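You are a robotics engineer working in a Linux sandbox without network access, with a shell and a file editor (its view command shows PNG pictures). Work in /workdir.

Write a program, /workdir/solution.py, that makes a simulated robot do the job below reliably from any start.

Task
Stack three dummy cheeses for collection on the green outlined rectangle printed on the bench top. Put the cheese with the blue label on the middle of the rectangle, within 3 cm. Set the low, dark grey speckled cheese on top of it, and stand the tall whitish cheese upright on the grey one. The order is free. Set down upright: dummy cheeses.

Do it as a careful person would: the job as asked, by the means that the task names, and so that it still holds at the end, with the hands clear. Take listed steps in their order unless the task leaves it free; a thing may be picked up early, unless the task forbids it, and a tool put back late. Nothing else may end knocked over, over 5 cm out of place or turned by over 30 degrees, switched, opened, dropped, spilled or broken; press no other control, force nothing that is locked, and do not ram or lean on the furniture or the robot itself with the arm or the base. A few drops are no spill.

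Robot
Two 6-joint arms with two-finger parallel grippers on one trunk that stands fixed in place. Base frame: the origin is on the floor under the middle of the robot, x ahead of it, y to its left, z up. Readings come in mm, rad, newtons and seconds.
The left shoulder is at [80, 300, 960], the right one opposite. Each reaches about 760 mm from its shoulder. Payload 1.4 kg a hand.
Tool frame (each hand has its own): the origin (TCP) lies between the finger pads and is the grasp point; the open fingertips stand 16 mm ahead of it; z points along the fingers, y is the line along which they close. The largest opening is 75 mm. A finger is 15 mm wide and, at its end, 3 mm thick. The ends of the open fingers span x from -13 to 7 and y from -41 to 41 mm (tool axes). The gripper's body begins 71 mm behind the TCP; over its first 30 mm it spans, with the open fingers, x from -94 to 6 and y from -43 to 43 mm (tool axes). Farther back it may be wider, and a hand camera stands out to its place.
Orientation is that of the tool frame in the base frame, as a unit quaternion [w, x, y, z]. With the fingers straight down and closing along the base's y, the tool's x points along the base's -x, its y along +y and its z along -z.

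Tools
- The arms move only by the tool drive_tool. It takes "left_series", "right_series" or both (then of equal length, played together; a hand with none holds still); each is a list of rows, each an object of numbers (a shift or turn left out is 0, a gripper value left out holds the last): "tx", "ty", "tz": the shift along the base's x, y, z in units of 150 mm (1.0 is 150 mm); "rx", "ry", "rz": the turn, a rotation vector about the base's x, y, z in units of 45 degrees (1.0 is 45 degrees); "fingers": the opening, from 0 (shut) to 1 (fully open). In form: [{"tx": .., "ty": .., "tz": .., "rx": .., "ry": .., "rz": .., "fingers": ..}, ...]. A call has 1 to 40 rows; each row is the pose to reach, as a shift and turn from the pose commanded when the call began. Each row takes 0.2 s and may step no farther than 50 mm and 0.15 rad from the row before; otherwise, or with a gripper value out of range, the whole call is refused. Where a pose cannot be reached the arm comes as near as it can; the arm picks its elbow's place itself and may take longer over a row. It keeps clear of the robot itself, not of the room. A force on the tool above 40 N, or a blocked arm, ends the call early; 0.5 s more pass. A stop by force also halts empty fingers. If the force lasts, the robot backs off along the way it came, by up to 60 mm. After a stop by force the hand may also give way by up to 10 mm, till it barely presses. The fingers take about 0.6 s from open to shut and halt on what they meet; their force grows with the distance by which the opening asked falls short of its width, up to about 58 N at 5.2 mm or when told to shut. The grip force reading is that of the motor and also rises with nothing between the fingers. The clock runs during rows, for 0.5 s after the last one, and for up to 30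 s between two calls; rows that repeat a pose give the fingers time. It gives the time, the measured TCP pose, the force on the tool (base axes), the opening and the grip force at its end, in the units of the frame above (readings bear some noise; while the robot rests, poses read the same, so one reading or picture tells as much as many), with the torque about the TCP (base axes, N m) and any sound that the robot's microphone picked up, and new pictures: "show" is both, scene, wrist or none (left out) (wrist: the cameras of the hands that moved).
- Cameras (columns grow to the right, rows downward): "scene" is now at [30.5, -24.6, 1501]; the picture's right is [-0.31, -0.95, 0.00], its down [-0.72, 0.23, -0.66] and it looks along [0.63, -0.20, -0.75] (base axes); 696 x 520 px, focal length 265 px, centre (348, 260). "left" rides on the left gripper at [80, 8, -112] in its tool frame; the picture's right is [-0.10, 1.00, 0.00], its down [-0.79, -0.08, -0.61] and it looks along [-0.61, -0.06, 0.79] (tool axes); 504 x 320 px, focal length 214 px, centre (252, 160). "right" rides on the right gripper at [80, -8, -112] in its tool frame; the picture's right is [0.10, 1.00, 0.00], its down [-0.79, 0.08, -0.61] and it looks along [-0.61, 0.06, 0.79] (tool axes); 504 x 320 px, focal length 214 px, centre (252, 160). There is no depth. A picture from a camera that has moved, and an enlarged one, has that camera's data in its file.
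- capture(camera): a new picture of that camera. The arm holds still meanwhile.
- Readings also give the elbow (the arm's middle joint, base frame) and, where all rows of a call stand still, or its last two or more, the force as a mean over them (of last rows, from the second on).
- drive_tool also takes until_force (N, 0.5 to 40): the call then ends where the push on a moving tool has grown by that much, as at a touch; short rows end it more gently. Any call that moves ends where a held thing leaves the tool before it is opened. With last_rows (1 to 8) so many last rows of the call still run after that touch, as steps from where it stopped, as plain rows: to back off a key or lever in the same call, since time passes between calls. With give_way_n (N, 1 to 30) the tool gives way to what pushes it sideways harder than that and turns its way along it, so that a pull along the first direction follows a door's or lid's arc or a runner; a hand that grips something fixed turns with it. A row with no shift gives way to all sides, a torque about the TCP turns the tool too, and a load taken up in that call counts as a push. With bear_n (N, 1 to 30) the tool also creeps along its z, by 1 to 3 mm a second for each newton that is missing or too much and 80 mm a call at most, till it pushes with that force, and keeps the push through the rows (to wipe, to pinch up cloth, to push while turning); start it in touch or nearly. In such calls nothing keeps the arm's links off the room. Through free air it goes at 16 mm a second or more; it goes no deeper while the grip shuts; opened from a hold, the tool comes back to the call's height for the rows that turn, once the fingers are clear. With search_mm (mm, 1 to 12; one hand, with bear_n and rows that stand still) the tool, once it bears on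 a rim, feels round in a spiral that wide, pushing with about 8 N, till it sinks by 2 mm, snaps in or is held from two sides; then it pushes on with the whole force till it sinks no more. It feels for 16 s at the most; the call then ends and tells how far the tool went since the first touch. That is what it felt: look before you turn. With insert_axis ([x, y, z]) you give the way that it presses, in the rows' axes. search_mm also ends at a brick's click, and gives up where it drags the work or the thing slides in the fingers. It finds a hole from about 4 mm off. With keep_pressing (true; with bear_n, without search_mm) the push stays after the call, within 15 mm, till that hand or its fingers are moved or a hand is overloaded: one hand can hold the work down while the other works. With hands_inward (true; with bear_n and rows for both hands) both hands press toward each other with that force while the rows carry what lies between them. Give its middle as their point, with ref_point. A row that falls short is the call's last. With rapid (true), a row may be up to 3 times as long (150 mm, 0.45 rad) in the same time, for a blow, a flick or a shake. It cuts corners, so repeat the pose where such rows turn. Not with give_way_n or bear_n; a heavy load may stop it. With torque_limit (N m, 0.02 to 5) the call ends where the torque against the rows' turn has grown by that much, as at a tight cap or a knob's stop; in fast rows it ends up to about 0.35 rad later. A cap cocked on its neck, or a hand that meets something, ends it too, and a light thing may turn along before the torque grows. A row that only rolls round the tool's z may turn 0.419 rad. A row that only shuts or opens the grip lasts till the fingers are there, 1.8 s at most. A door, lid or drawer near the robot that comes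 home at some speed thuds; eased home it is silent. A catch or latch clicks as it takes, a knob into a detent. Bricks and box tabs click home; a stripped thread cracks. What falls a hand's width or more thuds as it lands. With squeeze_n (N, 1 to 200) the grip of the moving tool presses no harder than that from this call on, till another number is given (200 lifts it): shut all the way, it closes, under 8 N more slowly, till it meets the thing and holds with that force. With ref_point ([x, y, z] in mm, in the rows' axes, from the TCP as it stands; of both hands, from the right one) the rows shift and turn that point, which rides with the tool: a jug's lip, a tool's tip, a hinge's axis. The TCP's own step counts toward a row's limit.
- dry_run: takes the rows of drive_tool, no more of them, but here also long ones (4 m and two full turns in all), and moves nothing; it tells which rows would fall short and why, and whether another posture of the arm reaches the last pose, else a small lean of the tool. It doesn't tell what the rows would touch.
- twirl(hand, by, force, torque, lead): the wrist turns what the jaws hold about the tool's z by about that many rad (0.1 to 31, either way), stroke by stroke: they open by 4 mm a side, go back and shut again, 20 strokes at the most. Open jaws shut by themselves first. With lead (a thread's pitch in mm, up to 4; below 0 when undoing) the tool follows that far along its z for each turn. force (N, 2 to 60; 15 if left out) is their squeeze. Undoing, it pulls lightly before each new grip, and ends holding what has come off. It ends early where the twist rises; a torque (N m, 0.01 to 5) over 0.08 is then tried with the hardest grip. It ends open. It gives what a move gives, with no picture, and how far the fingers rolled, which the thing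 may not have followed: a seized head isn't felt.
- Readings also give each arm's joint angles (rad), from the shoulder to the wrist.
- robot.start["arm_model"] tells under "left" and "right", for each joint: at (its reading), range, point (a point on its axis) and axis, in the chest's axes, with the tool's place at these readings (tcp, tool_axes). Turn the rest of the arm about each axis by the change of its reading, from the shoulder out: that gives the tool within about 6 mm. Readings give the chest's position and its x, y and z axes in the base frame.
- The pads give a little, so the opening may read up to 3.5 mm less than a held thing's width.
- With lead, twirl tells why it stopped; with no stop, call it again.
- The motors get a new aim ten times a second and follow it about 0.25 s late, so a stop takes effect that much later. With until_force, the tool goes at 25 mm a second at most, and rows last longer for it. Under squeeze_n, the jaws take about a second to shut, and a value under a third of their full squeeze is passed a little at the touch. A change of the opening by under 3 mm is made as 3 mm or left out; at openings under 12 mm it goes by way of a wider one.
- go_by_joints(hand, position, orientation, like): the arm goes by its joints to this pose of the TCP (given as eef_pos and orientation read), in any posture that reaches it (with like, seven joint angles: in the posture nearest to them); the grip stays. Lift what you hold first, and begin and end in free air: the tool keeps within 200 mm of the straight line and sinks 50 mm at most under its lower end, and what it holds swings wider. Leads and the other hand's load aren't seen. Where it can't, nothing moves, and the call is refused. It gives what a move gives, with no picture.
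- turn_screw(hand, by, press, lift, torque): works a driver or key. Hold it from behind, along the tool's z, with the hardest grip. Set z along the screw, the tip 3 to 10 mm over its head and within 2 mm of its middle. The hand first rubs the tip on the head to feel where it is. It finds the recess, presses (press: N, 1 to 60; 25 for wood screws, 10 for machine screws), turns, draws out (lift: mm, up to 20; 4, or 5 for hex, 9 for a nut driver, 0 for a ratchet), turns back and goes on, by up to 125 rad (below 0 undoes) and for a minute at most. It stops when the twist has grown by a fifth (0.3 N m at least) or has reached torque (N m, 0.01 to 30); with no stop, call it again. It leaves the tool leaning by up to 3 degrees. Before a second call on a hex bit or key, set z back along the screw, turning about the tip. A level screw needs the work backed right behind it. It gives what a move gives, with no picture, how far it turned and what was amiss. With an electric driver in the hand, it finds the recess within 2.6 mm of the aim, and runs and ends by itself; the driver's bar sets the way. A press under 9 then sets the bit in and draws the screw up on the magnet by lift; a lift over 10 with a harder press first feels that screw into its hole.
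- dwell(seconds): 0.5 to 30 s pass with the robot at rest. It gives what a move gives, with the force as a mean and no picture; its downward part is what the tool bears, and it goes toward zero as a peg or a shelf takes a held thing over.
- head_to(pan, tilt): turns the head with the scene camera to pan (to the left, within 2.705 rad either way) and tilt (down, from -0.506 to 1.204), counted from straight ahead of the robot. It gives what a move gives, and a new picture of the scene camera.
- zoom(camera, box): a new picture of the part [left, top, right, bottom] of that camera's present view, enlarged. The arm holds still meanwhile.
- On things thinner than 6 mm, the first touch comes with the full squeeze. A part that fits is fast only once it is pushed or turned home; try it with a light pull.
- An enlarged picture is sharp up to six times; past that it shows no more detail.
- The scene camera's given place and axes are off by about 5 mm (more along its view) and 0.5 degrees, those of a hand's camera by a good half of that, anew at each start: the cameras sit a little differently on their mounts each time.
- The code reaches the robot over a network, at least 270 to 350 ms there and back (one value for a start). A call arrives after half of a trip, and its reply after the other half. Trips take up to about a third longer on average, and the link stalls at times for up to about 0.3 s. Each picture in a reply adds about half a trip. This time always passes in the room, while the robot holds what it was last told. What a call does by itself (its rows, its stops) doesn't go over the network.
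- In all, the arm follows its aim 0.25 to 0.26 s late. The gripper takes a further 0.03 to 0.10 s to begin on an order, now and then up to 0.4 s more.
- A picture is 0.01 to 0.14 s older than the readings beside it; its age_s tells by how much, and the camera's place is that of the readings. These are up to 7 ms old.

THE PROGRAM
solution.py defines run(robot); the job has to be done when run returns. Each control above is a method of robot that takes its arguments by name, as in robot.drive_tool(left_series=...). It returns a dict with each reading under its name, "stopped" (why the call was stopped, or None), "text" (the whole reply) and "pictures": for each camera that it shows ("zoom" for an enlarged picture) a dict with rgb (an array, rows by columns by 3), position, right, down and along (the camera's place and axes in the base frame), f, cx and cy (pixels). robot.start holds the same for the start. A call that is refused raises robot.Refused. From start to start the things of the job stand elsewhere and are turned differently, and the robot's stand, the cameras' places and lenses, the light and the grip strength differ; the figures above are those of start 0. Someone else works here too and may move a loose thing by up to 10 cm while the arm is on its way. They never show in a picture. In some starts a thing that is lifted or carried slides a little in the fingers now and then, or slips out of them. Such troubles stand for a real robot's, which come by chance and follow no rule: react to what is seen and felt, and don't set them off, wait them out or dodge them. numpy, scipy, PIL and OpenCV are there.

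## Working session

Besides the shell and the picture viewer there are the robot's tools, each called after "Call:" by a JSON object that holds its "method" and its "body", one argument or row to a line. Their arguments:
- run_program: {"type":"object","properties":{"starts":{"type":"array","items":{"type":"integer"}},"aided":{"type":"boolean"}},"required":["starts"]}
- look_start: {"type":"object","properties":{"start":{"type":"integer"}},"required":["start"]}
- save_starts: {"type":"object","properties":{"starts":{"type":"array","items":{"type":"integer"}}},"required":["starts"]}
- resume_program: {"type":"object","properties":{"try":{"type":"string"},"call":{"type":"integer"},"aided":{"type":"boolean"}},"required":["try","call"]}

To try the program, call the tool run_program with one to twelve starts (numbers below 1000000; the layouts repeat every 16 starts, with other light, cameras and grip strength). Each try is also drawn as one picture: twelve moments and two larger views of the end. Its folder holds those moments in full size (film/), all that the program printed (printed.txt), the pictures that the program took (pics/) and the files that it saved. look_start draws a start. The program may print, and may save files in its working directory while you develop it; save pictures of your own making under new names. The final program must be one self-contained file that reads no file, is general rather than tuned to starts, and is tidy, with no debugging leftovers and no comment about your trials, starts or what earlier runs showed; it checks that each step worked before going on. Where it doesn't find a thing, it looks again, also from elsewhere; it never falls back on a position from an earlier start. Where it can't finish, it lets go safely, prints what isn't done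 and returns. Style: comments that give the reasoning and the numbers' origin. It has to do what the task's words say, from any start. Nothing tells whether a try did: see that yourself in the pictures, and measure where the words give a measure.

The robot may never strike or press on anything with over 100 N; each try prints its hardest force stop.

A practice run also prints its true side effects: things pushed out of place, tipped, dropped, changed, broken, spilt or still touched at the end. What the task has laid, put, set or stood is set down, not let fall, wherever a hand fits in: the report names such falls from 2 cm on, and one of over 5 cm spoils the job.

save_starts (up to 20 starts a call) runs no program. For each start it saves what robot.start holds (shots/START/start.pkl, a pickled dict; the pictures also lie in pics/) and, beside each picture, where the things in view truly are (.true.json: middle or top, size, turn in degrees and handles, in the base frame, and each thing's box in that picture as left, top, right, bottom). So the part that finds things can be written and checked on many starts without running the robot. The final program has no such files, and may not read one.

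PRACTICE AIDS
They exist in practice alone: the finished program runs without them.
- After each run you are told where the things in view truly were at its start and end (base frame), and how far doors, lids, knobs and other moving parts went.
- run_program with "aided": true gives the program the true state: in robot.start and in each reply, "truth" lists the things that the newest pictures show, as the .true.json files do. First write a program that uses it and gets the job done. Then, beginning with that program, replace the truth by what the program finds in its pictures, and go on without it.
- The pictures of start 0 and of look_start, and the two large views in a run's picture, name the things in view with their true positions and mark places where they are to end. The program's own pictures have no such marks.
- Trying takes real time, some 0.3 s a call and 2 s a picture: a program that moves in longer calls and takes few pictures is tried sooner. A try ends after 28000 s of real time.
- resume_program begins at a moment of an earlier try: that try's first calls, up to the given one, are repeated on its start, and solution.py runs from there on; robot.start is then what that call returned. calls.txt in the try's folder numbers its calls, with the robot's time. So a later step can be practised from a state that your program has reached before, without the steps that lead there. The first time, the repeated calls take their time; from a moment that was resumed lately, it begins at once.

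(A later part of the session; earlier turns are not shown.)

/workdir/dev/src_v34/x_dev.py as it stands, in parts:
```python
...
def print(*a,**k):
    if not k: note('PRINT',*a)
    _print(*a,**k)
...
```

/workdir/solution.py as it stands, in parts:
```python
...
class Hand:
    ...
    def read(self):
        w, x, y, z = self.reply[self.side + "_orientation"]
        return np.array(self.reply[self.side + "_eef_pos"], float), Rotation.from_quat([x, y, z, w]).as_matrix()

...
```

Call:
{"method": "run_program", "body": {
  "starts": [136,137,138,139,140,141,142,143,144,145,146,147]
}}

```text
start 136: the program ran to its end; ended at 188 s after 110 calls; force stops 0; side effects: none; picture: runs/034_start136/film.png
truly, at the start (base frame, mm): blue-labelled dummy cheese middle [576.0, 68.0, 948.0], turned 101.0 degrees; green pick-up mark top [565.0, -65.0, 930.0], turned -90.0 degrees; ash grey dummy cheese middle [495.0, 110.0, 947.0], turned -90.0 degrees; tall white dummy cheese middle [521.0, 216.0, 959.0], turned -144.0 degrees; top right drawer middle [629.0, 105.0, 798.0], slid to 0.0 (shut 0.0, open 380.0); second right drawer middle [629.0, 105.0, 649.0], slid to 0.0 (shut 0.0, open 380.0)
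truly, at the end (base frame, mm): blue-labelled dummy cheese middle [565.0, -63.0, 948.0], turned 70.0 degrees; green pick-up mark top [565.0, -65.0, 930.0], turned -90.0 degrees; ash grey dummy cheese middle [563.0, -64.0, 983.0], turned -108.0 degrees; tall white dummy cheese middle [563.0, -64.0, 1029.0], turned -169.0 degrees; round dummy cheese middle [810.0, 235.0, 954.0], turned -90.0 degrees; pass tray middle [800.0, 190.0, 955.0], turned -90.0 degrees; top right drawer middle [629.0, 105.0, 798.0], slid to 0.0 (shut 0.0, open 380.0); reject tray middle [800.0, -50.0, 955.0], turned -90.0 degrees
truly, parts that move: top right drawer slides from 0 (shut) to 380 (open) mm: 0 at the start, 0 to 0 on the way, 0 at the end; second right drawer slides from 0 (shut) to 380 (open) mm: 0 at the start, 0 to 0 on the way, 0 at the end

start 137: the program ran to its end; ended at 174 s after 107 calls; force stops 0; side effects: none; picture: runs/034_start137/film.png
truly, at the start (base frame, mm): blue-labelled dummy cheese middle [557.0, -49.0, 948.0], turned -180.0 degrees; green pick-up mark top [565.0, -165.0, 930.0], turned -90.0 degrees; ash grey dummy cheese middle [476.0, -28.0, 947.0], turned 79.0 degrees; tall white dummy cheese middle [550.0, 90.0, 959.0], turned -90.0 degrees; top right drawer middle [629.0, 5.0, 798.0], slid to 0.0 (shut 0.0, open 380.0)
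truly, at the end (base frame, mm): blue-labelled dummy cheese middle [564.0, -165.0, 948.0], turned 178.0 degrees; green pick-up mark top [565.0, -165.0, 930.0], turned -90.0 degrees; ash grey dummy cheese middle [566.0, -165.0, 983.0], turned 61.0 degrees; tall white dummy cheese middle [567.0, -166.0, 1029.0], turned -114.0 degrees; reject tray middle [800.0, -150.0, 955.0], turned -90.0 degrees; round dummy cheese middle [810.0, 135.0, 954.0], turned -90.0 degrees; undersized dummy cheese middle [800.0, -110.0, 947.0], turned -90.0 degrees; pass tray middle [800.0, 90.0, 955.0], turned -90.0 degrees; top right drawer middle [629.0, 5.0, 798.0], slid to 0.0 (shut 0.0, open 380.0); wire rack middle [835.0, 470.0, 936.0], turned -89.0 degrees
truly, parts that move: top right drawer slides from 0 (shut) to 380 (open) mm: 0 at the start, 0 to 0 on the way, 0 at the end; second right drawer slides from 0 (shut) to 380 (open) mm: 0 at the start, 0 to 0 on the way, 0 at the end

start 138: the program ran to its end; ended at 213 s after 126 calls; force stops 0; side effects: none; picture: runs/034_start138/film.png
truly, at the start (base frame, mm): blue-labelled dummy cheese middle [608.0, 88.0, 948.0], turned 126.0 degrees; green pick-up mark top [565.0, -65.0, 930.0], turned -90.0 degrees; ash grey dummy cheese middle [503.0, 99.0, 947.0], turned -90.0 degrees; tall white dummy cheese middle [550.0, 190.0, 959.0], turned -90.0 degrees; top right drawer middle [629.0, 105.0, 798.0], slid to 0.0 (shut 0.0, open 380.0); second right drawer middle [629.0, 105.0, 649.0], slid to 0.0 (shut 0.0, open 380.0)
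truly, at the end (base frame, mm): blue-labelled dummy cheese middle [566.0, -64.0, 948.0], turned 121.0 degrees; green pick-up mark top [565.0, -65.0, 930.0], turned -90.0 degrees; ash grey dummy cheese middle [569.0, -65.0, 983.0], turned -107.0 degrees; tall white dummy cheese middle [562.0, -60.0, 1029.0], turned -114.0 degrees; round dummy cheese middle [810.0, 235.0, 954.0], turned -90.0 degrees; pass tray middle [800.0, 190.0, 955.0], turned -90.0 degrees; top right drawer middle [629.0, 105.0, 798.0], slid to 0.0 (shut 0.0, open 380.0)
truly, parts that move: top right drawer slides from 0 (shut) to 380 (open) mm: 0 at the start, 0 to 0 on the way, 0 at the end; second right drawer slides from 0 (shut) to 380 (open) mm: 0 at the start, 0 to 0 on the way, 0 at the end
Looking again, because a move was stopped in row 5 (right hand): the held thing left the tool.

start 139: the program ran to its end; ended at 189 s after 109 calls; force stops 0; side effects: none; picture: runs/034_start139/film.png
truly, at the start (base frame, mm): blue-labelled dummy cheese middle [580.0, 40.0, 948.0], turned -90.0 degrees; green pick-up mark top [565.0, -115.0, 930.0], turned -90.0 degrees; ash grey dummy cheese middle [487.0, 35.0, 947.0], turned 119.0 degrees; tall white dummy cheese middle [530.0, 161.0, 959.0], turned 116.0 degrees; top right drawer middle [629.0, 55.0, 798.0], slid to 0.0 (shut 0.0, open 380.0)
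truly, at the end (base frame, mm): blue-labelled dummy cheese middle [563.0, -115.0, 948.0], turned -102.0 degrees; green pick-up mark top [565.0, -115.0, 930.0], turned -90.0 degrees; ash grey dummy cheese middle [562.0, -115.0, 983.0], turned 102.0 degrees; tall white dummy cheese middle [560.0, -118.0, 1029.0], turned 96.0 degrees; round dummy cheese middle [810.0, 185.0, 954.0], turned -90.0 degrees; pass tray middle [800.0, 140.0, 955.0], turned -90.0 degrees; top right drawer middle [629.0, 55.0, 798.0], slid to 0.0 (shut 0.0, open 380.0); reject tray middle [800.0, -100.0, 955.0], turned -90.0 degrees; undersized dummy cheese middle [800.0, -60.0, 947.0], turned -90.0 degrees
truly, parts that move: top right drawer slides from 0 (shut) to 380 (open) mm: 0 at the start, 0 to 0 on the way, 0 at the end; second right drawer slides from 0 (shut) to 380 (open) mm: 0 at the start, 0 to 0 on the way, 0 at the end

start 140: the program ran to its end; ended at 189 s after 107 calls; force stops 0; side effects: none; picture: runs/034_start140/film.png
truly, at the start (base frame, mm): blue-labelled dummy cheese middle [595.0, -15.0, 948.0], turned 70.0 degrees; green pick-up mark top [565.0, -165.0, 930.0], turned -90.0 degrees; ash grey dummy cheese middle [481.0, -12.0, 947.0], turned -64.0 degrees; tall white dummy cheese middle [531.0, 112.0, 959.0], turned 142.0 degrees; top right drawer middle [629.0, 5.0, 798.0], slid to 0.0 (shut 0.0, open 380.0)
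truly, at the end (base frame, mm): blue-labelled dummy cheese middle [566.0, -164.0, 948.0], turned 57.0 degrees; green pick-up mark top [565.0, -165.0, 930.0], turned -90.0 degrees; ash grey dummy cheese middle [568.0, -165.0, 983.0], turned -83.0 degrees; tall white dummy cheese middle [568.0, -167.0, 1029.0], turned 116.0 degrees; reject tray middle [800.0, -150.0, 955.0], turned -90.0 degrees; undersized dummy cheese middle [800.0, -110.0, 947.0], turned -90.0 degrees; round dummy cheese middle [810.0, 135.0, 954.0], turned -90.0 degrees; pass tray middle [800.0, 90.0, 955.0], turned -90.0 degrees; wire rack middle [835.0, 470.0, 936.0], turned -89.0 degrees; top right drawer middle [629.0, 5.0, 798.0], slid to 0.0 (shut 0.0, open 380.0)
truly, parts that move: top right drawer slides from 0 (shut) to 380 (open) mm: 0 at the start, 0 to 0 on the way, 0 at the end; second right drawer slides from 0 (shut) to 380 (open) mm: 0 at the start, 0 to 0 on the way, 0 at the end

start 141: the program ran to its end; ended at 173 s after 107 calls; force stops 0; side effects: none; picture: runs/034_start141/film.png
truly, at the start (base frame, mm): blue-labelled dummy cheese middle [561.0, -35.0, 948.0], turned -79.0 degrees; green pick-up mark top [565.0, -165.0, 930.0], turned -90.0 degrees; ash grey dummy cheese middle [479.0, 18.0, 947.0], turned 95.0 degrees; tall white dummy cheese middle [550.0, 106.0, 959.0], turned -115.0 degrees; top right drawer middle [629.0, 5.0, 798.0], slid to 0.0 (shut 0.0, open 380.0)
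truly, at the end (base frame, mm): blue-labelled dummy cheese middle [565.0, -165.0, 948.0], turned -69.0 degrees; green pick-up mark top [565.0, -165.0, 930.0], turned -90.0 degrees; ash grey dummy cheese middle [563.0, -165.0, 983.0], turned 74.0 degrees; tall white dummy cheese middle [564.0, -164.0, 1029.0], turned -140.0 degrees; reject tray middle [800.0, -150.0, 955.0], turned -90.0 degrees; round dummy cheese middle [810.0, 135.0, 954.0], turned -90.0 degrees; undersized dummy cheese middle [800.0, -110.0, 947.0], turned -90.0 degrees; pass tray middle [800.0, 90.0, 955.0], turned -90.0 degrees; wire rack middle [835.0, 470.0, 936.0], turned -89.0 degrees
truly, parts that move: top right drawer slides from 0 (shut) to 380 (open) mm: 0 at the start, 0 to 0 on the way, 0 at the end; second right drawer slides from 0 (shut) to 380 (open) mm: 0 at the start, 0 to 0 on the way, 0 at the end

start 142: the program ran to its end; ended at 236 s after 143 calls; force stops 0; side effects: none; picture: runs/034_start142/film.png
truly, at the start (base frame, mm): blue-labelled dummy cheese middle [538.0, -76.0, 948.0], turned -159.0 degrees; green pick-up mark top [424.0, -163.0, 930.0], turned -135.0 degrees; ash grey dummy cheese middle [472.0, 4.0, 947.0], turned 63.0 degrees; tall white dummy cheese middle [594.0, 28.0, 959.0], turned -135.0 degrees; reject tray middle [601.0, -318.0, 955.0], turned -135.0 degrees; undersized dummy cheese middle [629.0, -290.0, 947.0], turned -135.0 degrees; top right drawer middle [590.0, -88.0, 798.0], slid to 0.0 (shut 0.0, open 380.0)
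truly, at the end (base frame, mm): blue-labelled dummy cheese middle [425.0, -161.0, 948.0], turned -162.0 degrees; green pick-up mark top [424.0, -163.0, 930.0], turned -135.0 degrees; ash grey dummy cheese middle [423.0, -161.0, 983.0], turned 48.0 degrees; tall white dummy cheese middle [427.0, -160.0, 1029.0], turned -148.0 degrees; reject tray middle [601.0, -318.0, 955.0], turned -135.0 degrees; undersized dummy cheese middle [629.0, -290.0, 947.0], turned -135.0 degrees; pass tray middle [771.0, -149.0, 955.0], turned -135.0 degrees; top right drawer middle [590.0, -88.0, 798.0], slid to 0.0 (shut 0.0, open 380.0); round dummy cheese middle [810.0, -124.0, 954.0], turned -135.0 degrees; emergency stop middle [772.0, -567.0, 1023.0], slid to 0.0 (shut 0.0, open 7.0); suction cup middle [877.0, -297.0, 949.0], turned -135.0 degrees; scan button middle [826.0, -522.0, 1000.0], slid to -0.0 (shut 0.0, open 4.0)
truly, parts that move: top right drawer slides from 0 (shut) to 380 (open) mm: 0 at the start, 0 to 0 on the way, 0 at the end; emergency stop slides from 0 (shut) to 7 (open) mm: 0 at the start, 0 to 0 on the way, 0 at the end; scan button slides from 0 (shut) to 4 (open) mm: -0 at the start, -0 to -0 on the way, -0 at the end; second right drawer slides from 0 (shut) to 380 (open) mm: 0 at the start, 0 to 0 on the way, 0 at the end
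Looking again, because the blue-labelled cheese is not where it was.
Looking again, because a move was stopped in row 1 (right hand): the held thing left the tool.

start 143: the program ran to its end; ended at 244 s after 138 calls; force stops 0; side effects: none; picture: runs/034_start143/film.png
truly, at the start (base frame, mm): blue-labelled dummy cheese middle [544.0, -27.0, 948.0], turned -6.0 degrees; green pick-up mark top [615.0, -115.0, 930.0], turned -90.0 degrees; ash grey dummy cheese middle [533.0, 60.0, 947.0], turned -90.0 degrees; tall white dummy cheese middle [588.0, 140.0, 959.0], turned -90.0 degrees; top right drawer middle [679.0, 55.0, 798.0], slid to 0.0 (shut 0.0, open 380.0); second right drawer middle [679.0, 55.0, 649.0], slid to 0.0 (shut 0.0, open 380.0)
truly, at the end (base frame, mm): blue-labelled dummy cheese middle [614.0, -112.0, 948.0], turned -8.0 degrees; green pick-up mark top [615.0, -115.0, 930.0], turned -90.0 degrees; ash grey dummy cheese middle [613.0, -114.0, 983.0], turned -109.0 degrees; tall white dummy cheese middle [615.0, -114.0, 1029.0], turned -116.0 degrees; round dummy cheese middle [848.0, 185.0, 954.0], turned -90.0 degrees; pass tray middle [838.0, 140.0, 955.0], turned -90.0 degrees; top right drawer middle [679.0, 55.0, 798.0], slid to 0.0 (shut 0.0, open 380.0); reject tray middle [838.0, -100.0, 955.0], turned -90.0 degrees
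truly, parts that move: top right drawer slides from 0 (shut) to 380 (open) mm: 0 at the start, 0 to 0 on the way, 0 at the end; second right drawer slides from 0 (shut) to 380 (open) mm: 0 at the start, 0 to 0 on the way, 0 at the end
Looking again, because the blue-labelled cheese is not where it was.

start 144: the program ran to its end; ended at 194 s after 112 calls; force stops 0; side effects: none; picture: runs/034_start144/film.png
truly, at the start (base frame, mm): blue-labelled dummy cheese middle [538.0, 8.0, 948.0], turned -4.0 degrees; green pick-up mark top [515.0, -115.0, 930.0], turned -90.0 degrees; ash grey dummy cheese middle [443.0, 36.0, 947.0], turned -85.0 degrees; tall white dummy cheese middle [500.0, 140.0, 959.0], turned -90.0 degrees; top right drawer middle [579.0, 55.0, 798.0], slid to 0.0 (shut 0.0, open 380.0); reject tray middle [750.0, -100.0, 955.0], turned -90.0 degrees; undersized dummy cheese middle [750.0, -60.0, 947.0], turned -90.0 degrees; second right drawer middle [579.0, 55.0, 649.0], slid to 0.0 (shut 0.0, open 380.0)
truly, at the end (base frame, mm): blue-labelled dummy cheese middle [515.0, -116.0, 948.0], turned -14.0 degrees; green pick-up mark top [515.0, -115.0, 930.0], turned -90.0 degrees; ash grey dummy cheese middle [515.0, -117.0, 983.0], turned -104.0 degrees; tall white dummy cheese middle [516.0, -117.0, 1029.0], turned -113.0 degrees; round dummy cheese middle [760.0, 185.0, 954.0], turned -90.0 degrees; pass tray middle [750.0, 140.0, 955.0], turned -90.0 degrees; reject tray middle [750.0, -100.0, 955.0], turned -90.0 degrees; top right drawer middle [579.0, 55.0, 798.0], slid to 0.0 (shut 0.0, open 380.0); undersized dummy cheese middle [750.0, -60.0, 947.0], turned -90.0 degrees; flat orange dummy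 cheese middle [850.0, 300.0, 944.0], turned -90.0 degrees; wire rack middle [785.0, 520.0, 936.0], turned -89.0 degrees
truly, parts that move: top right drawer slides from 0 (shut) to 380 (open) mm: 0 at the start, 0 to 0 on the way, 0 at the end; second right drawer slides from 0 (shut) to 380 (open) mm: 0 at the start, 0 to 0 on the way, 0 at the end

start 145: the program ran to its end; ended at 230 s after 132 calls; force stops 0; side effects: none; picture: runs/034_start145/film.png
truly, at the start (base frame, mm): blue-labelled dummy cheese middle [575.0, -26.0, 948.0], turned -42.0 degrees; green pick-up mark top [615.0, -115.0, 930.0], turned -90.0 degrees; ash grey dummy cheese middle [545.0, 60.0, 947.0], turned -90.0 degrees; tall white dummy cheese middle [579.0, 165.0, 959.0], turned -109.0 degrees; top right drawer middle [679.0, 55.0, 798.0], slid to 0.0 (shut 0.0, open 380.0); second right drawer middle [679.0, 55.0, 649.0], slid to 0.0 (shut 0.0, open 380.0)
truly, at the end (base frame, mm): blue-labelled dummy cheese middle [613.0, -115.0, 948.0], turned -82.0 degrees; green pick-up mark top [615.0, -115.0, 930.0], turned -90.0 degrees; ash grey dummy cheese middle [611.0, -116.0, 983.0], turned -108.0 degrees; tall white dummy cheese middle [613.0, -116.0, 1029.0], turned -138.0 degrees; round dummy cheese middle [860.0, 185.0, 954.0], turned -90.0 degrees
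truly, parts that move: top right drawer slides from 0 (shut) to 380 (open) mm: 0 at the start, 0 to 0 on the way, 0 at the end; second right drawer slides from 0 (shut) to 380 (open) mm: 0 at the start, 0 to 0 on the way, 0 at the end

start 146: the program ran to its end; ended at 198 s after 112 calls; force stops 0; side effects: none; picture: runs/034_start146/film.png
truly, at the start (base frame, mm): blue-labelled dummy cheese middle [598.0, -17.0, 948.0], turned -167.0 degrees; green pick-up mark top [565.0, -165.0, 930.0], turned -90.0 degrees; ash grey dummy cheese middle [483.0, 4.0, 947.0], turned -45.0 degrees; tall white dummy cheese middle [537.0, 108.0, 959.0], turned -57.0 degrees; top right drawer middle [629.0, 5.0, 798.0], slid to 0.0 (shut 0.0, open 380.0)
truly, at the end (base frame, mm): blue-labelled dummy cheese middle [564.0, -165.0, 948.0], turned -179.0 degrees; green pick-up mark top [565.0, -165.0, 930.0], turned -90.0 degrees; ash grey dummy cheese middle [563.0, -165.0, 983.0], turned -48.0 degrees; tall white dummy cheese middle [564.0, -166.0, 1029.0], turned -83.0 degrees; reject tray middle [800.0, -150.0, 955.0], turned -90.0 degrees; undersized dummy cheese middle [800.0, -110.0, 947.0], turned -90.0 degrees; round dummy cheese middle [810.0, 135.0, 954.0], turned -90.0 degrees; pass tray middle [800.0, 90.0, 955.0], turned -90.0 degrees; wire rack middle [835.0, 470.0, 936.0], turned -89.0 degrees
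truly, parts that move: top right drawer slides from 0 (shut) to 380 (open) mm: 0 at the start, 0 to 0 on the way, 0 at the end; second right drawer slides from 0 (shut) to 380 (open) mm: 0 at the start, 0 to 0 on the way, 0 at the end
Looking again, because the grey cheese is not where it was.

start 147: the program ran to its end; ended at 184 s after 108 calls; force stops 0; side effects: none; picture: runs/034_start147/film.png
truly, at the start (base frame, mm): blue-labelled dummy cheese middle [577.0, -30.0, 948.0], turned -161.0 degrees; green pick-up mark top [565.0, -165.0, 930.0], turned -90.0 degrees; ash grey dummy cheese middle [484.0, -20.0, 947.0], turned 163.0 degrees; tall white dummy cheese middle [534.0, 106.0, 959.0], turned -69.0 degrees; top right drawer middle [629.0, 5.0, 798.0], slid to 0.0 (shut 0.0, open 380.0)
truly, at the end (base frame, mm): blue-labelled dummy cheese middle [566.0, -165.0, 948.0], turned -172.0 degrees; green pick-up mark top [565.0, -165.0, 930.0], turned -90.0 degrees; ash grey dummy cheese middle [567.0, -165.0, 983.0], turned 144.0 degrees; tall white dummy cheese middle [568.0, -166.0, 1029.0], turned -94.0 degrees; reject tray middle [800.0, -150.0, 955.0], turned -90.0 degrees; undersized dummy cheese middle [800.0, -110.0, 947.0], turned -90.0 degrees; round dummy cheese middle [810.0, 135.0, 954.0], turned -90.0 degrees; pass tray middle [800.0, 90.0, 955.0], turned -90.0 degrees; top right drawer middle [629.0, 5.0, 798.0], slid to 0.0 (shut 0.0, open 380.0); wire rack middle [835.0, 470.0, 936.0], turned -89.0 degrees
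truly, parts that move: top right drawer slides from 0 (shut) to 380 (open) mm: 0 at the start, 0 to 0 on the way, 0 at the end; second right drawer slides from 0 (shut) to 380 (open) mm: 0 at the start, 0 to 0 on the way, 0 at the end
```

Call:
{"method": "run_program", "body": {
  "starts": [148,149,150,151,5007,12030,40001,77783,123456,250015,600014,900011]
}}

```text
start 148: the program ran to its end; ended at 227 s after 134 calls; force stops 0; side effects: none; picture: runs/035_start148/film.png
truly, at the start (base frame, mm): blue-labelled dummy cheese middle [579.0, 113.0, 948.0], turned 90.0 degrees; green pick-up mark top [565.0, -65.0, 930.0], turned -90.0 degrees; ash grey dummy cheese middle [495.0, 110.0, 947.0], turned -90.0 degrees; tall white dummy cheese middle [528.0, 223.0, 959.0], turned -161.0 degrees; top right drawer middle [629.0, 105.0, 798.0], slid to 0.0 (shut 0.0, open 380.0); second right drawer middle [629.0, 105.0, 649.0], slid to 0.0 (shut 0.0, open 380.0)
truly, at the end (base frame, mm): blue-labelled dummy cheese middle [564.0, -64.0, 948.0], turned 73.0 degrees; green pick-up mark top [565.0, -65.0, 930.0], turned -90.0 degrees; ash grey dummy cheese middle [564.0, -66.0, 983.0], turned -106.0 degrees; tall white dummy cheese middle [565.0, -66.0, 1029.0], turned 149.0 degrees; round dummy cheese middle [810.0, 235.0, 954.0], turned -90.0 degrees; pass tray middle [800.0, 190.0, 955.0], turned -90.0 degrees; top right drawer middle [629.0, 105.0, 798.0], slid to 0.0 (shut 0.0, open 380.0); reject tray middle [800.0, -50.0, 955.0], turned -90.0 degrees
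truly, parts that move: top right drawer slides from 0 (shut) to 380 (open) mm: 0 at the start, 0 to 0 on the way, 0 at the end; second right drawer slides from 0 (shut) to 380 (open) mm: 0 at the start, 0 to 0 on the way, 0 at the end
Looking again, because a move was stopped in row 8 (left hand): the held thing left the tool.

start 149: the program ran to its end; ended at 183 s after 108 calls; force stops 0; side effects: none; picture: runs/035_start149/film.png
truly, at the start (base frame, mm): blue-labelled dummy cheese middle [600.0, 69.0, 948.0], turned -90.0 degrees; green pick-up mark top [565.0, -65.0, 930.0], turned -90.0 degrees; ash grey dummy cheese middle [479.0, 78.0, 947.0], turned -75.0 degrees; tall white dummy cheese middle [550.0, 190.0, 959.0], turned -90.0 degrees; top right drawer middle [629.0, 105.0, 798.0], slid to 0.0 (shut 0.0, open 380.0); second right drawer middle [629.0, 105.0, 649.0], slid to 0.0 (shut 0.0, open 380.0)
truly, at the end (base frame, mm): blue-labelled dummy cheese middle [565.0, -61.0, 948.0], turned -83.0 degrees; green pick-up mark top [565.0, -65.0, 930.0], turned -90.0 degrees; ash grey dummy cheese middle [565.0, -61.0, 983.0], turned -92.0 degrees; tall white dummy cheese middle [563.0, -62.0, 1029.0], turned -114.0 degrees; round dummy cheese middle [810.0, 235.0, 954.0], turned -90.0 degrees; pass tray middle [800.0, 190.0, 955.0], turned -90.0 degrees; top right drawer middle [629.0, 105.0, 798.0], slid to 0.0 (shut 0.0, open 380.0); reject tray middle [800.0, -50.0, 955.0], turned -90.0 degrees
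truly, parts that move: top right drawer slides from 0 (shut) to 380 (open) mm: 0 at the start, 0 to 0 on the way, 0 at the end; second right drawer slides from 0 (shut) to 380 (open) mm: 0 at the start, 0 to 0 on the way, 0 at the end

start 150: the program ran to its end; ended at 195 s after 114 calls; force stops 0; side effects: none; picture: runs/035_start150/film.png
truly, at the start (base frame, mm): blue-labelled dummy cheese middle [511.0, -110.0, 948.0], turned 13.0 degrees; green pick-up mark top [565.0, -165.0, 930.0], turned -90.0 degrees; ash grey dummy cheese middle [532.0, 0.0, 947.0], turned -18.0 degrees; tall white dummy cheese middle [550.0, 90.0, 959.0], turned -90.0 degrees; top right drawer middle [629.0, 5.0, 798.0], slid to 0.0 (shut 0.0, open 380.0)
truly, at the end (base frame, mm): blue-labelled dummy cheese middle [565.0, -161.0, 948.0], turned 6.0 degrees; green pick-up mark top [565.0, -165.0, 930.0], turned -90.0 degrees; ash grey dummy cheese middle [564.0, -162.0, 983.0], turned -35.0 degrees; tall white dummy cheese middle [564.0, -162.0, 1029.0], turned -113.0 degrees; reject tray middle [800.0, -150.0, 955.0], turned -90.0 degrees; undersized dummy cheese middle [800.0, -110.0, 947.0], turned -90.0 degrees; round dummy cheese middle [810.0, 135.0, 954.0], turned -90.0 degrees; pass tray middle [800.0, 90.0, 955.0], turned -90.0 degrees; wire rack middle [835.0, 470.0, 936.0], turned -89.0 degrees; top right drawer middle [629.0, 5.0, 798.0], slid to 0.0 (shut 0.0, open 380.0)
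truly, parts that move: top right drawer slides from 0 (shut) to 380 (open) mm: 0 at the start, 0 to 0 on the way, 0 at the end; second right drawer slides from 0 (shut) to 380 (open) mm: 0 at the start, 0 to 0 on the way, 0 at the end
Looking again, because the tall cheese is not where it was.

start 151: the program ran to its end; ended at 267 s after 147 calls; force stops 0; side effects: none; picture: runs/035_start151/film.png
truly, at the start (base frame, mm): blue-labelled dummy cheese middle [621.0, 34.0, 948.0], turned 35.0 degrees; green pick-up mark top [615.0, -115.0, 930.0], turned -90.0 degrees; ash grey dummy cheese middle [531.0, 32.0, 947.0], turned -171.0 degrees; tall white dummy cheese middle [594.0, 161.0, 959.0], turned 71.0 degrees; top right drawer middle [679.0, 55.0, 798.0], slid to 0.0 (shut 0.0, open 380.0); second right drawer middle [679.0, 55.0, 649.0], slid to 0.0 (shut 0.0, open 380.0)
truly, at the end (base frame, mm): blue-labelled dummy cheese middle [617.0, -111.0, 948.0], turned 27.0 degrees; green pick-up mark top [615.0, -115.0, 930.0], turned -90.0 degrees; ash grey dummy cheese middle [621.0, -111.0, 983.0], turned 173.0 degrees; tall white dummy cheese middle [620.0, -113.0, 1029.0], turned 53.0 degrees; round dummy cheese middle [860.0, 185.0, 954.0], turned -90.0 degrees; top right drawer middle [679.0, 55.0, 798.0], slid to 0.0 (shut 0.0, open 380.0); pass tray middle [850.0, 140.0, 955.0], turned -90.0 degrees
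truly, parts that move: top right drawer slides from 0 (shut) to 380 (open) mm: 0 at the start, 0 to 0 on the way, 0 at the end; second right drawer slides from 0 (shut) to 380 (open) mm: 0 at the start, 0 to 0 on the way, 0 at the end
Looking again, because the tall cheese is not where it was.

start 5007: the program ran to its end; ended at 267 s after 146 calls; force stops 0; side effects: none; picture: runs/035_start5007/film.png
truly, at the start (base frame, mm): blue-labelled dummy cheese middle [544.0, -27.0, 948.0], turned -6.0 degrees; green pick-up mark top [615.0, -115.0, 930.0], turned -90.0 degrees; ash grey dummy cheese middle [533.0, 60.0, 947.0], turned -90.0 degrees; tall white dummy cheese middle [588.0, 140.0, 959.0], turned -90.0 degrees; top right drawer middle [679.0, 55.0, 798.0], slid to 0.0 (shut 0.0, open 380.0); second right drawer middle [679.0, 55.0, 649.0], slid to 0.0 (shut 0.0, open 380.0)
truly, at the end (base frame, mm): blue-labelled dummy cheese middle [614.0, -113.0, 948.0], turned -47.0 degrees; green pick-up mark top [615.0, -115.0, 930.0], turned -90.0 degrees; ash grey dummy cheese middle [614.0, -113.0, 983.0], turned -106.0 degrees; tall white dummy cheese middle [615.0, -114.0, 1029.0], turned -118.0 degrees; round dummy cheese middle [848.0, 185.0, 954.0], turned -90.0 degrees; pass tray middle [838.0, 140.0, 955.0], turned -90.0 degrees; top right drawer middle [679.0, 55.0, 798.0], slid to 0.0 (shut 0.0, open 380.0); reject tray middle [838.0, -100.0, 955.0], turned -90.0 degrees
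truly, parts that move: top right drawer slides from 0 (shut) to 380 (open) mm: 0 at the start, 0 to 0 on the way, 0 at the end; second right drawer slides from 0 (shut) to 380 (open) mm: 0 at the start, 0 to 0 on the way, 0 at the end
Looking again, because a move was stopped in row 5 (right hand): the held thing left the tool.

start 12030: the program ran to its end; ended at 230 s after 135 calls; force stops 0; side effects: none; picture: runs/035_start12030/film.png
truly, at the start (base frame, mm): blue-labelled dummy cheese middle [538.0, -76.0, 948.0], turned -159.0 degrees; green pick-up mark top [424.0, -163.0, 930.0], turned -135.0 degrees; ash grey dummy cheese middle [472.0, 4.0, 947.0], turned 63.0 degrees; tall white dummy cheese middle [594.0, 28.0, 959.0], turned -135.0 degrees; reject tray middle [601.0, -318.0, 955.0], turned -135.0 degrees; undersized dummy cheese middle [629.0, -290.0, 947.0], turned -135.0 degrees; top right drawer middle [590.0, -88.0, 798.0], slid to 0.0 (shut 0.0, open 380.0)
truly, at the end (base frame, mm): blue-labelled dummy cheese middle [425.0, -162.0, 948.0], turned -162.0 degrees; green pick-up mark top [424.0, -163.0, 930.0], turned -135.0 degrees; ash grey dummy cheese middle [425.0, -163.0, 983.0], turned 47.0 degrees; tall white dummy cheese middle [427.0, -163.0, 1029.0], turned -141.0 degrees; reject tray middle [601.0, -318.0, 955.0], turned -135.0 degrees; undersized dummy cheese middle [629.0, -290.0, 947.0], turned -135.0 degrees; pass tray middle [771.0, -149.0, 955.0], turned -135.0 degrees; top right drawer middle [590.0, -88.0, 798.0], slid to 0.0 (shut 0.0, open 380.0); round dummy cheese middle [810.0, -124.0, 954.0], turned -135.0 degrees; emergency stop middle [772.0, -567.0, 1023.0], slid to 0.0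 (shut 0.0, open 7.0); scan button middle [826.0, -522.0, 1000.0], slid to -0.0 (shut 0.0, open 4.0); suction cup middle [877.0, -297.0, 949.0], turned -135.0 degrees
truly, parts that move: top right drawer slides from 0 (shut) to 380 (open) mm: 0 at the start, 0 to 0 on the way, 0 at the end; emergency stop slides from 0 (shut) to 7 (open) mm: 0 at the start, 0 to 0 on the way, 0 at the end; scan button slides from 0 (shut) to 4 (open) mm: -0 at the start, -0 to -0 on the way, -0 at the end; second right drawer slides from 0 (shut) to 380 (open) mm: 0 at the start, 0 to 0 on the way, 0 at the end
Looking again, because the grey cheese is not where it was.

start 40001: the program ran to its end; ended at 226 s after 132 calls; force stops 0; side effects: none; picture: runs/035_start40001/film.png
truly, at the start (base frame, mm): blue-labelled dummy cheese middle [575.0, -26.0, 948.0], turned -42.0 degrees; green pick-up mark top [615.0, -115.0, 930.0], turned -90.0 degrees; ash grey dummy cheese middle [545.0, 60.0, 947.0], turned -90.0 degrees; tall white dummy cheese middle [579.0, 165.0, 959.0], turned -109.0 degrees; top right drawer middle [679.0, 55.0, 798.0], slid to 0.0 (shut 0.0, open 380.0); second right drawer middle [679.0, 55.0, 649.0], slid to 0.0 (shut 0.0, open 380.0)
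truly, at the end (base frame, mm): blue-labelled dummy cheese middle [613.0, -112.0, 948.0], turned -82.0 degrees; green pick-up mark top [615.0, -115.0, 930.0], turned -90.0 degrees; ash grey dummy cheese middle [610.0, -114.0, 983.0], turned -107.0 degrees; tall white dummy cheese middle [610.0, -114.0, 1029.0], turned -137.0 degrees; round dummy cheese middle [860.0, 185.0, 954.0], turned -90.0 degrees; top right drawer middle [679.0, 55.0, 798.0], slid to 0.0 (shut 0.0, open 380.0)
truly, parts that move: top right drawer slides from 0 (shut) to 380 (open) mm: 0 at the start, 0 to 0 on the way, 0 at the end; second right drawer slides from 0 (shut) to 380 (open) mm: 0 at the start, 0 to 0 on the way, 0 at the end

start 77783: the program ran to its end; ended at 266 s after 152 calls; force stops 0; side effects: none; picture: runs/035_start77783/film.png
truly, at the start (base frame, mm): blue-labelled dummy cheese middle [621.0, 34.0, 948.0], turned 35.0 degrees; green pick-up mark top [615.0, -115.0, 930.0], turned -90.0 degrees; ash grey dummy cheese middle [531.0, 32.0, 947.0], turned -171.0 degrees; tall white dummy cheese middle [594.0, 161.0, 959.0], turned 71.0 degrees; top right drawer middle [679.0, 55.0, 798.0], slid to 0.0 (shut 0.0, open 380.0); second right drawer middle [679.0, 55.0, 649.0], slid to 0.0 (shut 0.0, open 380.0)
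truly, at the end (base frame, mm): blue-labelled dummy cheese middle [614.0, -112.0, 948.0], turned 43.0 degrees; green pick-up mark top [615.0, -115.0, 930.0], turned -90.0 degrees; ash grey dummy cheese middle [616.0, -112.0, 983.0], turned 173.0 degrees; tall white dummy cheese middle [616.0, -114.0, 1029.0], turned 48.0 degrees; round dummy cheese middle [860.0, 185.0, 954.0], turned -90.0 degrees; top right drawer middle [679.0, 55.0, 798.0], slid to 0.0 (shut 0.0, open 380.0); pass tray middle [850.0, 140.0, 955.0], turned -90.0 degrees
truly, parts that move: top right drawer slides from 0 (shut) to 380 (open) mm: 0 at the start, 0 to 0 on the way, 0 at the end; second right drawer slides from 0 (shut) to 380 (open) mm: 0 at the start, 0 to 0 on the way, 0 at the end
Looking again, because a move was stopped in row 7 (right hand): the held thing left the tool.

start 123456: the program ran to its end; ended at 198 s after 117 calls; force stops 0; side effects: none; picture: runs/035_start123456/film.png
truly, at the start (base frame, mm): blue-labelled dummy cheese middle [538.0, 8.0, 948.0], turned -4.0 degrees; green pick-up mark top [515.0, -115.0, 930.0], turned -90.0 degrees; ash grey dummy cheese middle [443.0, 36.0, 947.0], turned -85.0 degrees; tall white dummy cheese middle [500.0, 140.0, 959.0], turned -90.0 degrees; top right drawer middle [579.0, 55.0, 798.0], slid to 0.0 (shut 0.0, open 380.0); reject tray middle [750.0, -100.0, 955.0], turned -90.0 degrees; undersized dummy cheese middle [750.0, -60.0, 947.0], turned -90.0 degrees; second right drawer middle [579.0, 55.0, 649.0], slid to 0.0 (shut 0.0, open 380.0)
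truly, at the end (base frame, mm): blue-labelled dummy cheese middle [517.0, -115.0, 948.0], turned -9.0 degrees; green pick-up mark top [515.0, -115.0, 930.0], turned -90.0 degrees; ash grey dummy cheese middle [515.0, -115.0, 983.0], turned -104.0 degrees; tall white dummy cheese middle [514.0, -115.0, 1029.0], turned -117.0 degrees; round dummy cheese middle [760.0, 185.0, 954.0], turned -90.0 degrees; pass tray middle [750.0, 140.0, 955.0], turned -90.0 degrees; reject tray middle [750.0, -100.0, 955.0], turned -90.0 degrees; undersized dummy cheese middle [750.0, -60.0, 947.0], turned -90.0 degrees; top right drawer middle [579.0, 55.0, 798.0], slid to 0.0 (shut 0.0, open 380.0); wire rack middle [785.0, 520.0, 936.0], turned -89.0 degrees; flat orange dummy cheese middle [850.0, 300.0, 944.0], turned -90.0 degrees
truly, parts that move: top right drawer slides from 0 (shut) to 380 (open) mm: 0 at the start, 0 to 0 on the way, 0 at the end; second right drawer slides from 0 (shut) to 380 (open) mm: 0 at the start, 0 to 0 on the way, 0 at the end
Looking again, because the blue-labelled cheese is not where it was.

start 250015: the program ran to its end; ended at 221 s after 125 calls; force stops 0; side effects: none; picture: runs/035_start250015/film.png
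truly, at the start (base frame, mm): blue-labelled dummy cheese middle [544.0, -27.0, 948.0], turned -6.0 degrees; green pick-up mark top [615.0, -115.0, 930.0], turned -90.0 degrees; ash grey dummy cheese middle [533.0, 60.0, 947.0], turned -90.0 degrees; tall white dummy cheese middle [588.0, 140.0, 959.0], turned -90.0 degrees; top right drawer middle [679.0, 55.0, 798.0], slid to 0.0 (shut 0.0, open 380.0); second right drawer middle [679.0, 55.0, 649.0], slid to 0.0 (shut 0.0, open 380.0)
truly, at the end (base frame, mm): blue-labelled dummy cheese middle [606.0, -102.0, 948.0], turned -41.0 degrees; green pick-up mark top [615.0, -115.0, 930.0], turned -90.0 degrees; ash grey dummy cheese middle [605.0, -104.0, 983.0], turned -107.0 degrees; tall white dummy cheese middle [605.0, -105.0, 1029.0], turned -115.0 degrees; round dummy cheese middle [848.0, 185.0, 954.0], turned -90.0 degrees; pass tray middle [838.0, 140.0, 955.0], turned -90.0 degrees; top right drawer middle [679.0, 55.0, 798.0], slid to 0.0 (shut 0.0, open 380.0)
truly, parts that move: top right drawer slides from 0 (shut) to 380 (open) mm: 0 at the start, 0 to 0 on the way, 0 at the end; second right drawer slides from 0 (shut) to 380 (open) mm: 0 at the start, 0 to 0 on the way, 0 at the end
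Looking again, because a move was stopped in row 8 (right hand): the held thing left the tool.

start 600014: the program ran to its end; ended at 183 s after 110 calls; force stops 0; side effects: none; picture: runs/035_start600014/film.png
truly, at the start (base frame, mm): blue-labelled dummy cheese middle [538.0, -76.0, 948.0], turned -159.0 degrees; green pick-up mark top [424.0, -163.0, 930.0], turned -135.0 degrees; ash grey dummy cheese middle [472.0, 4.0, 947.0], turned 63.0 degrees; tall white dummy cheese middle [594.0, 28.0, 959.0], turned -135.0 degrees; reject tray middle [601.0, -318.0, 955.0], turned -135.0 degrees; undersized dummy cheese middle [629.0, -290.0, 947.0], turned -135.0 degrees; top right drawer middle [590.0, -88.0, 798.0], slid to 0.0 (shut 0.0, open 380.0)
truly, at the end (base frame, mm): blue-labelled dummy cheese middle [425.0, -161.0, 948.0], turned -163.0 degrees; green pick-up mark top [424.0, -163.0, 930.0], turned -135.0 degrees; ash grey dummy cheese middle [428.0, -161.0, 983.0], turned 47.0 degrees; tall white dummy cheese middle [430.0, -161.0, 1029.0], turned -145.0 degrees; reject tray middle [601.0, -318.0, 955.0], turned -135.0 degrees; undersized dummy cheese middle [629.0, -290.0, 947.0], turned -135.0 degrees; pass tray middle [771.0, -149.0, 955.0], turned -135.0 degrees; top right drawer middle [590.0, -88.0, 798.0], slid to 0.0 (shut 0.0, open 380.0); round dummy cheese middle [810.0, -124.0, 954.0], turned -135.0 degrees; emergency stop middle [772.0, -567.0, 1023.0], slid to 0.0 (shut 0.0, open 7.0); scan button middle [826.0, -522.0, 1000.0], slid to -0.0 (shut 0.0, open 4.0); suction cup middle [877.0, -297.0, 949.0], turned -135.0 degrees
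truly, parts that move: top right drawer slides from 0 (shut) to 380 (open) mm: 0 at the start, 0 to 0 on the way, 0 at the end; emergency stop slides from 0 (shut) to 7 (open) mm: 0 at the start, 0 to 0 on the way, 0 at the end; scan button slides from 0 (shut) to 4 (open) mm: -0 at the start, -0 to -0 on the way, -0 at the end; second right drawer slides from 0 (shut) to 380 (open) mm: 0 at the start, 0 to 0 on the way, 0 at the end

start 900011: the program ran to its end; ended at 191 s after 106 calls; force stops 0; side effects: none; picture: runs/035_start900011/film.png
truly, at the start (base frame, mm): blue-labelled dummy cheese middle [580.0, 40.0, 948.0], turned -90.0 degrees; green pick-up mark top [565.0, -115.0, 930.0], turned -90.0 degrees; ash grey dummy cheese middle [487.0, 35.0, 947.0], turned 119.0 degrees; tall white dummy cheese middle [530.0, 161.0, 959.0], turned 116.0 degrees; top right drawer middle [629.0, 55.0, 798.0], slid to 0.0 (shut 0.0, open 380.0)
truly, at the end (base frame, mm): blue-labelled dummy cheese middle [563.0, -115.0, 948.0], turned -103.0 degrees; green pick-up mark top [565.0, -115.0, 930.0], turned -90.0 degrees; ash grey dummy cheese middle [562.0, -115.0, 983.0], turned 102.0 degrees; tall white dummy cheese middle [563.0, -117.0, 1029.0], turned 98.0 degrees; round dummy cheese middle [810.0, 185.0, 954.0], turned -90.0 degrees; pass tray middle [800.0, 140.0, 955.0], turned -90.0 degrees; top right drawer middle [629.0, 55.0, 798.0], slid to 0.0 (shut 0.0, open 380.0); reject tray middle [800.0, -100.0, 955.0], turned -90.0 degrees; undersized dummy cheese middle [800.0, -60.0, 947.0], turned -90.0 degrees
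truly, parts that move: top right drawer slides from 0 (shut) to 380 (open) mm: 0 at the start, 0 to 0 on the way, 0 at the end; second right drawer slides from 0 (shut) to 380 (open) mm: 0 at the start, 0 to 0 on the way, 0 at the end
```

```bash
cd /workdir; md5sum solution.py; wc -l solution.py; python3 -c "import ast;ast.parse(open('solution.py').read());print('ok')"; ls -dt runs/* | head -30; grep -nE "open\(|truth|pickle|imwrite|np\.load|np\.save" solution.py
```

```text
973d9ebf39ef996791ebaa76ffd343d0  solution.py
1408 solution.py
ok
runs/035_start77783
runs/035_start151
runs/035_start5007
runs/035_start250015
runs/035_start12030
runs/035_start123456
runs/035_start148
runs/035_start40001
runs/035_start600014
runs/035_start900011
runs/035_start149
runs/035_start150
runs/034_start142
runs/034_start138
runs/034_start143
runs/034_start145
runs/034_start141
runs/034_start137
runs/034_start146
runs/034_start139
runs/034_start140
runs/034_start136
runs/034_start144
runs/034_start147
runs/033_start235
runs/033_start228
runs/033_start224
runs/033_start226
runs/032_start130
runs/032_start133
```

```bash
cd /workdir; d=$(ls -dt runs/*250015* | head -1); echo $d; ls $d; cat $d/printed.txt | tail -40
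```

```text
runs/035_start250015
calls.txt
film
film.png
pics
printed.txt
solution.py
Looking again, because a move was stopped in row 8 (right hand): the held thing left the tool.
```

View /workdir/runs/035_start250015/film.png

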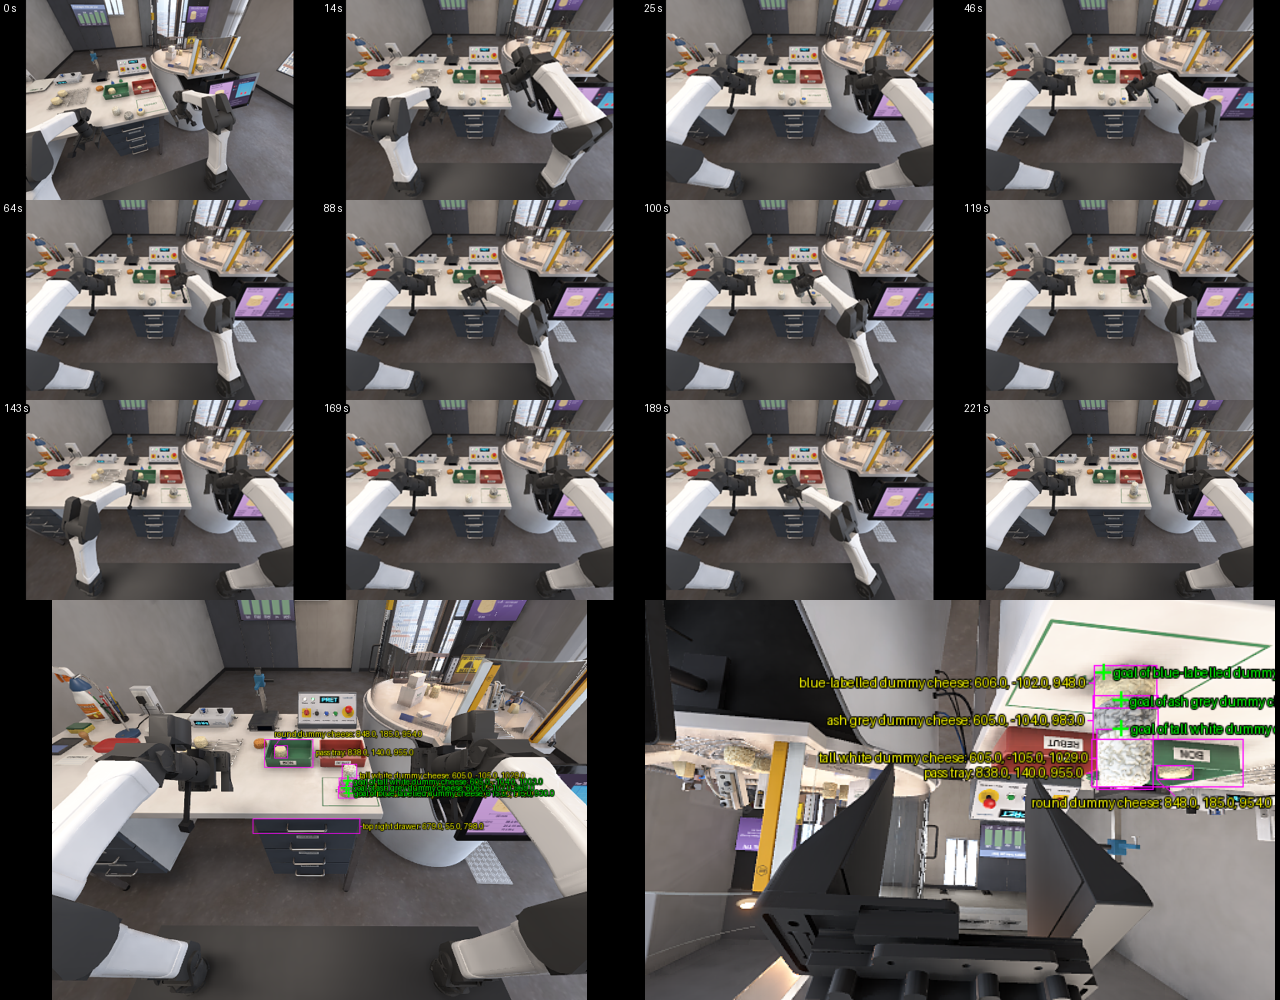

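```bash
cd /workdir; cat runs/035_start250015/calls.txt | cut -c1-220 | head -80; cmp solution.py runs/035_start250015/solution.py && echo same; for d in runs/034_* runs/035_*; do echo "== $d"; cat $d/printed.txt; done
```

```text
1 1.4 s head_to
2 2.0 s zoom
3 4.0 s zoom
4 6.2 s drive_tool
5 6.5 s capture
6 10.8 s drive_tool
7 11.2 s capture
8 13.6 s drive_tool
9 13.9 s capture
10 14.9 s zoom
11 18.4 s drive_tool
12 20.4 s drive_tool
13 20.7 s capture
14 25.0 s drive_tool
15 25.4 s capture
16 28.5 s drive_tool
17 29.0 s capture
18 29.9 s zoom
19 34.6 s drive_tool
20 35.1 s zoom
21 35.7 s zoom
22 36.3 s zoom
23 38.2 s zoom
24 39.7 s zoom
25 46.0 s drive_tool
26 46.4 s zoom
27 48.5 s drive_tool
28 50.4 s drive_tool
29 50.8 s zoom
30 52.8 s drive_tool
31 54.5 s drive_tool
32 56.0 s drive_tool
33 58.6 s drive_tool
34 60.5 s drive_tool
35 64.4 s drive_tool
36 65.9 s drive_tool
37 68.7 s drive_tool
38 72.0 s drive_tool
39 72.4 s zoom
40 73.1 s zoom
41 74.5 s zoom
42 76.0 s zoom
43 81.7 s drive_tool
44 82.1 s zoom
45 84.1 s drive_tool
46 86.0 s drive_tool
47 86.4 s zoom
48 88.4 s drive_tool
49 90.1 s drive_tool
50 91.6 s drive_tool
51 93.9 s drive_tool
52 95.8 s drive_tool
53 98.0 s drive_tool
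54 99.9 s drive_tool
55 100.3 s zoom
56 103.2 s drive_tool
57 103.6 s zoom
58 105.5 s drive_tool
59 107.0 s drive_tool
60 108.5 s drive_tool
61 108.9 s zoom
62 110.9 s drive_tool
63 112.4 s drive_tool
64 114.1 s drive_tool
65 115.5 s drive_tool
66 117.0 s drive_tool
67 118.5 s drive_tool
68 119.9 s drive_tool
69 122.6 s drive_tool
70 125.8 s drive_tool
71 126.2 s zoom
72 127.0 s zoom
73 129.4 s zoom
74 134.4 s drive_tool
75 134.8 s zoom
76 136.9 s drive_tool
77 138.5 s drive_tool
78 138.9 s zoom
79 141.0 s drive_tool
80 142.7 s drive_tool
same
== runs/034_start136
== runs/034_start137
== runs/034_start138
Looking again, because a move was stopped in row 5 (right hand): the held thing left the tool.
== runs/034_start139
== runs/034_start140
== runs/034_start141
== runs/034_start142
Looking again, because the blue-labelled cheese is not where it was.
Looking again, because a move was stopped in row 1 (right hand): the held thing left the tool.
== runs/034_start143
Looking again, because the blue-labelled cheese is not where it was.
== runs/034_start144
== runs/034_start145
== runs/034_start146
Looking again, because the grey cheese is not where it was.
== runs/034_start147
== runs/035_start12030
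Looking again, because the grey cheese is not where it was.
== runs/035_start123456
Looking again, because the blue-labelled cheese is not where it was.
== runs/035_start148
Looking again, because a move was stopped in row 8 (left hand): the held thing left the tool.
== runs/035_start149
== runs/035_start150
Looking again, because the tall cheese is not where it was.
== runs/035_start151
Looking again, because the tall cheese is not where it was.
== runs/035_start250015
Looking again, because a move was stopped in row 8 (right hand): the held thing left the tool.
== runs/035_start40001
== runs/035_start5007
Looking again, because a move was stopped in row 5 (right hand): the held thing left the tool.
== runs/035_start600014
== runs/035_start77783
Looking again, because a move was stopped in row 7 (right hand): the held thing left the tool.
== runs/035_start900011
```

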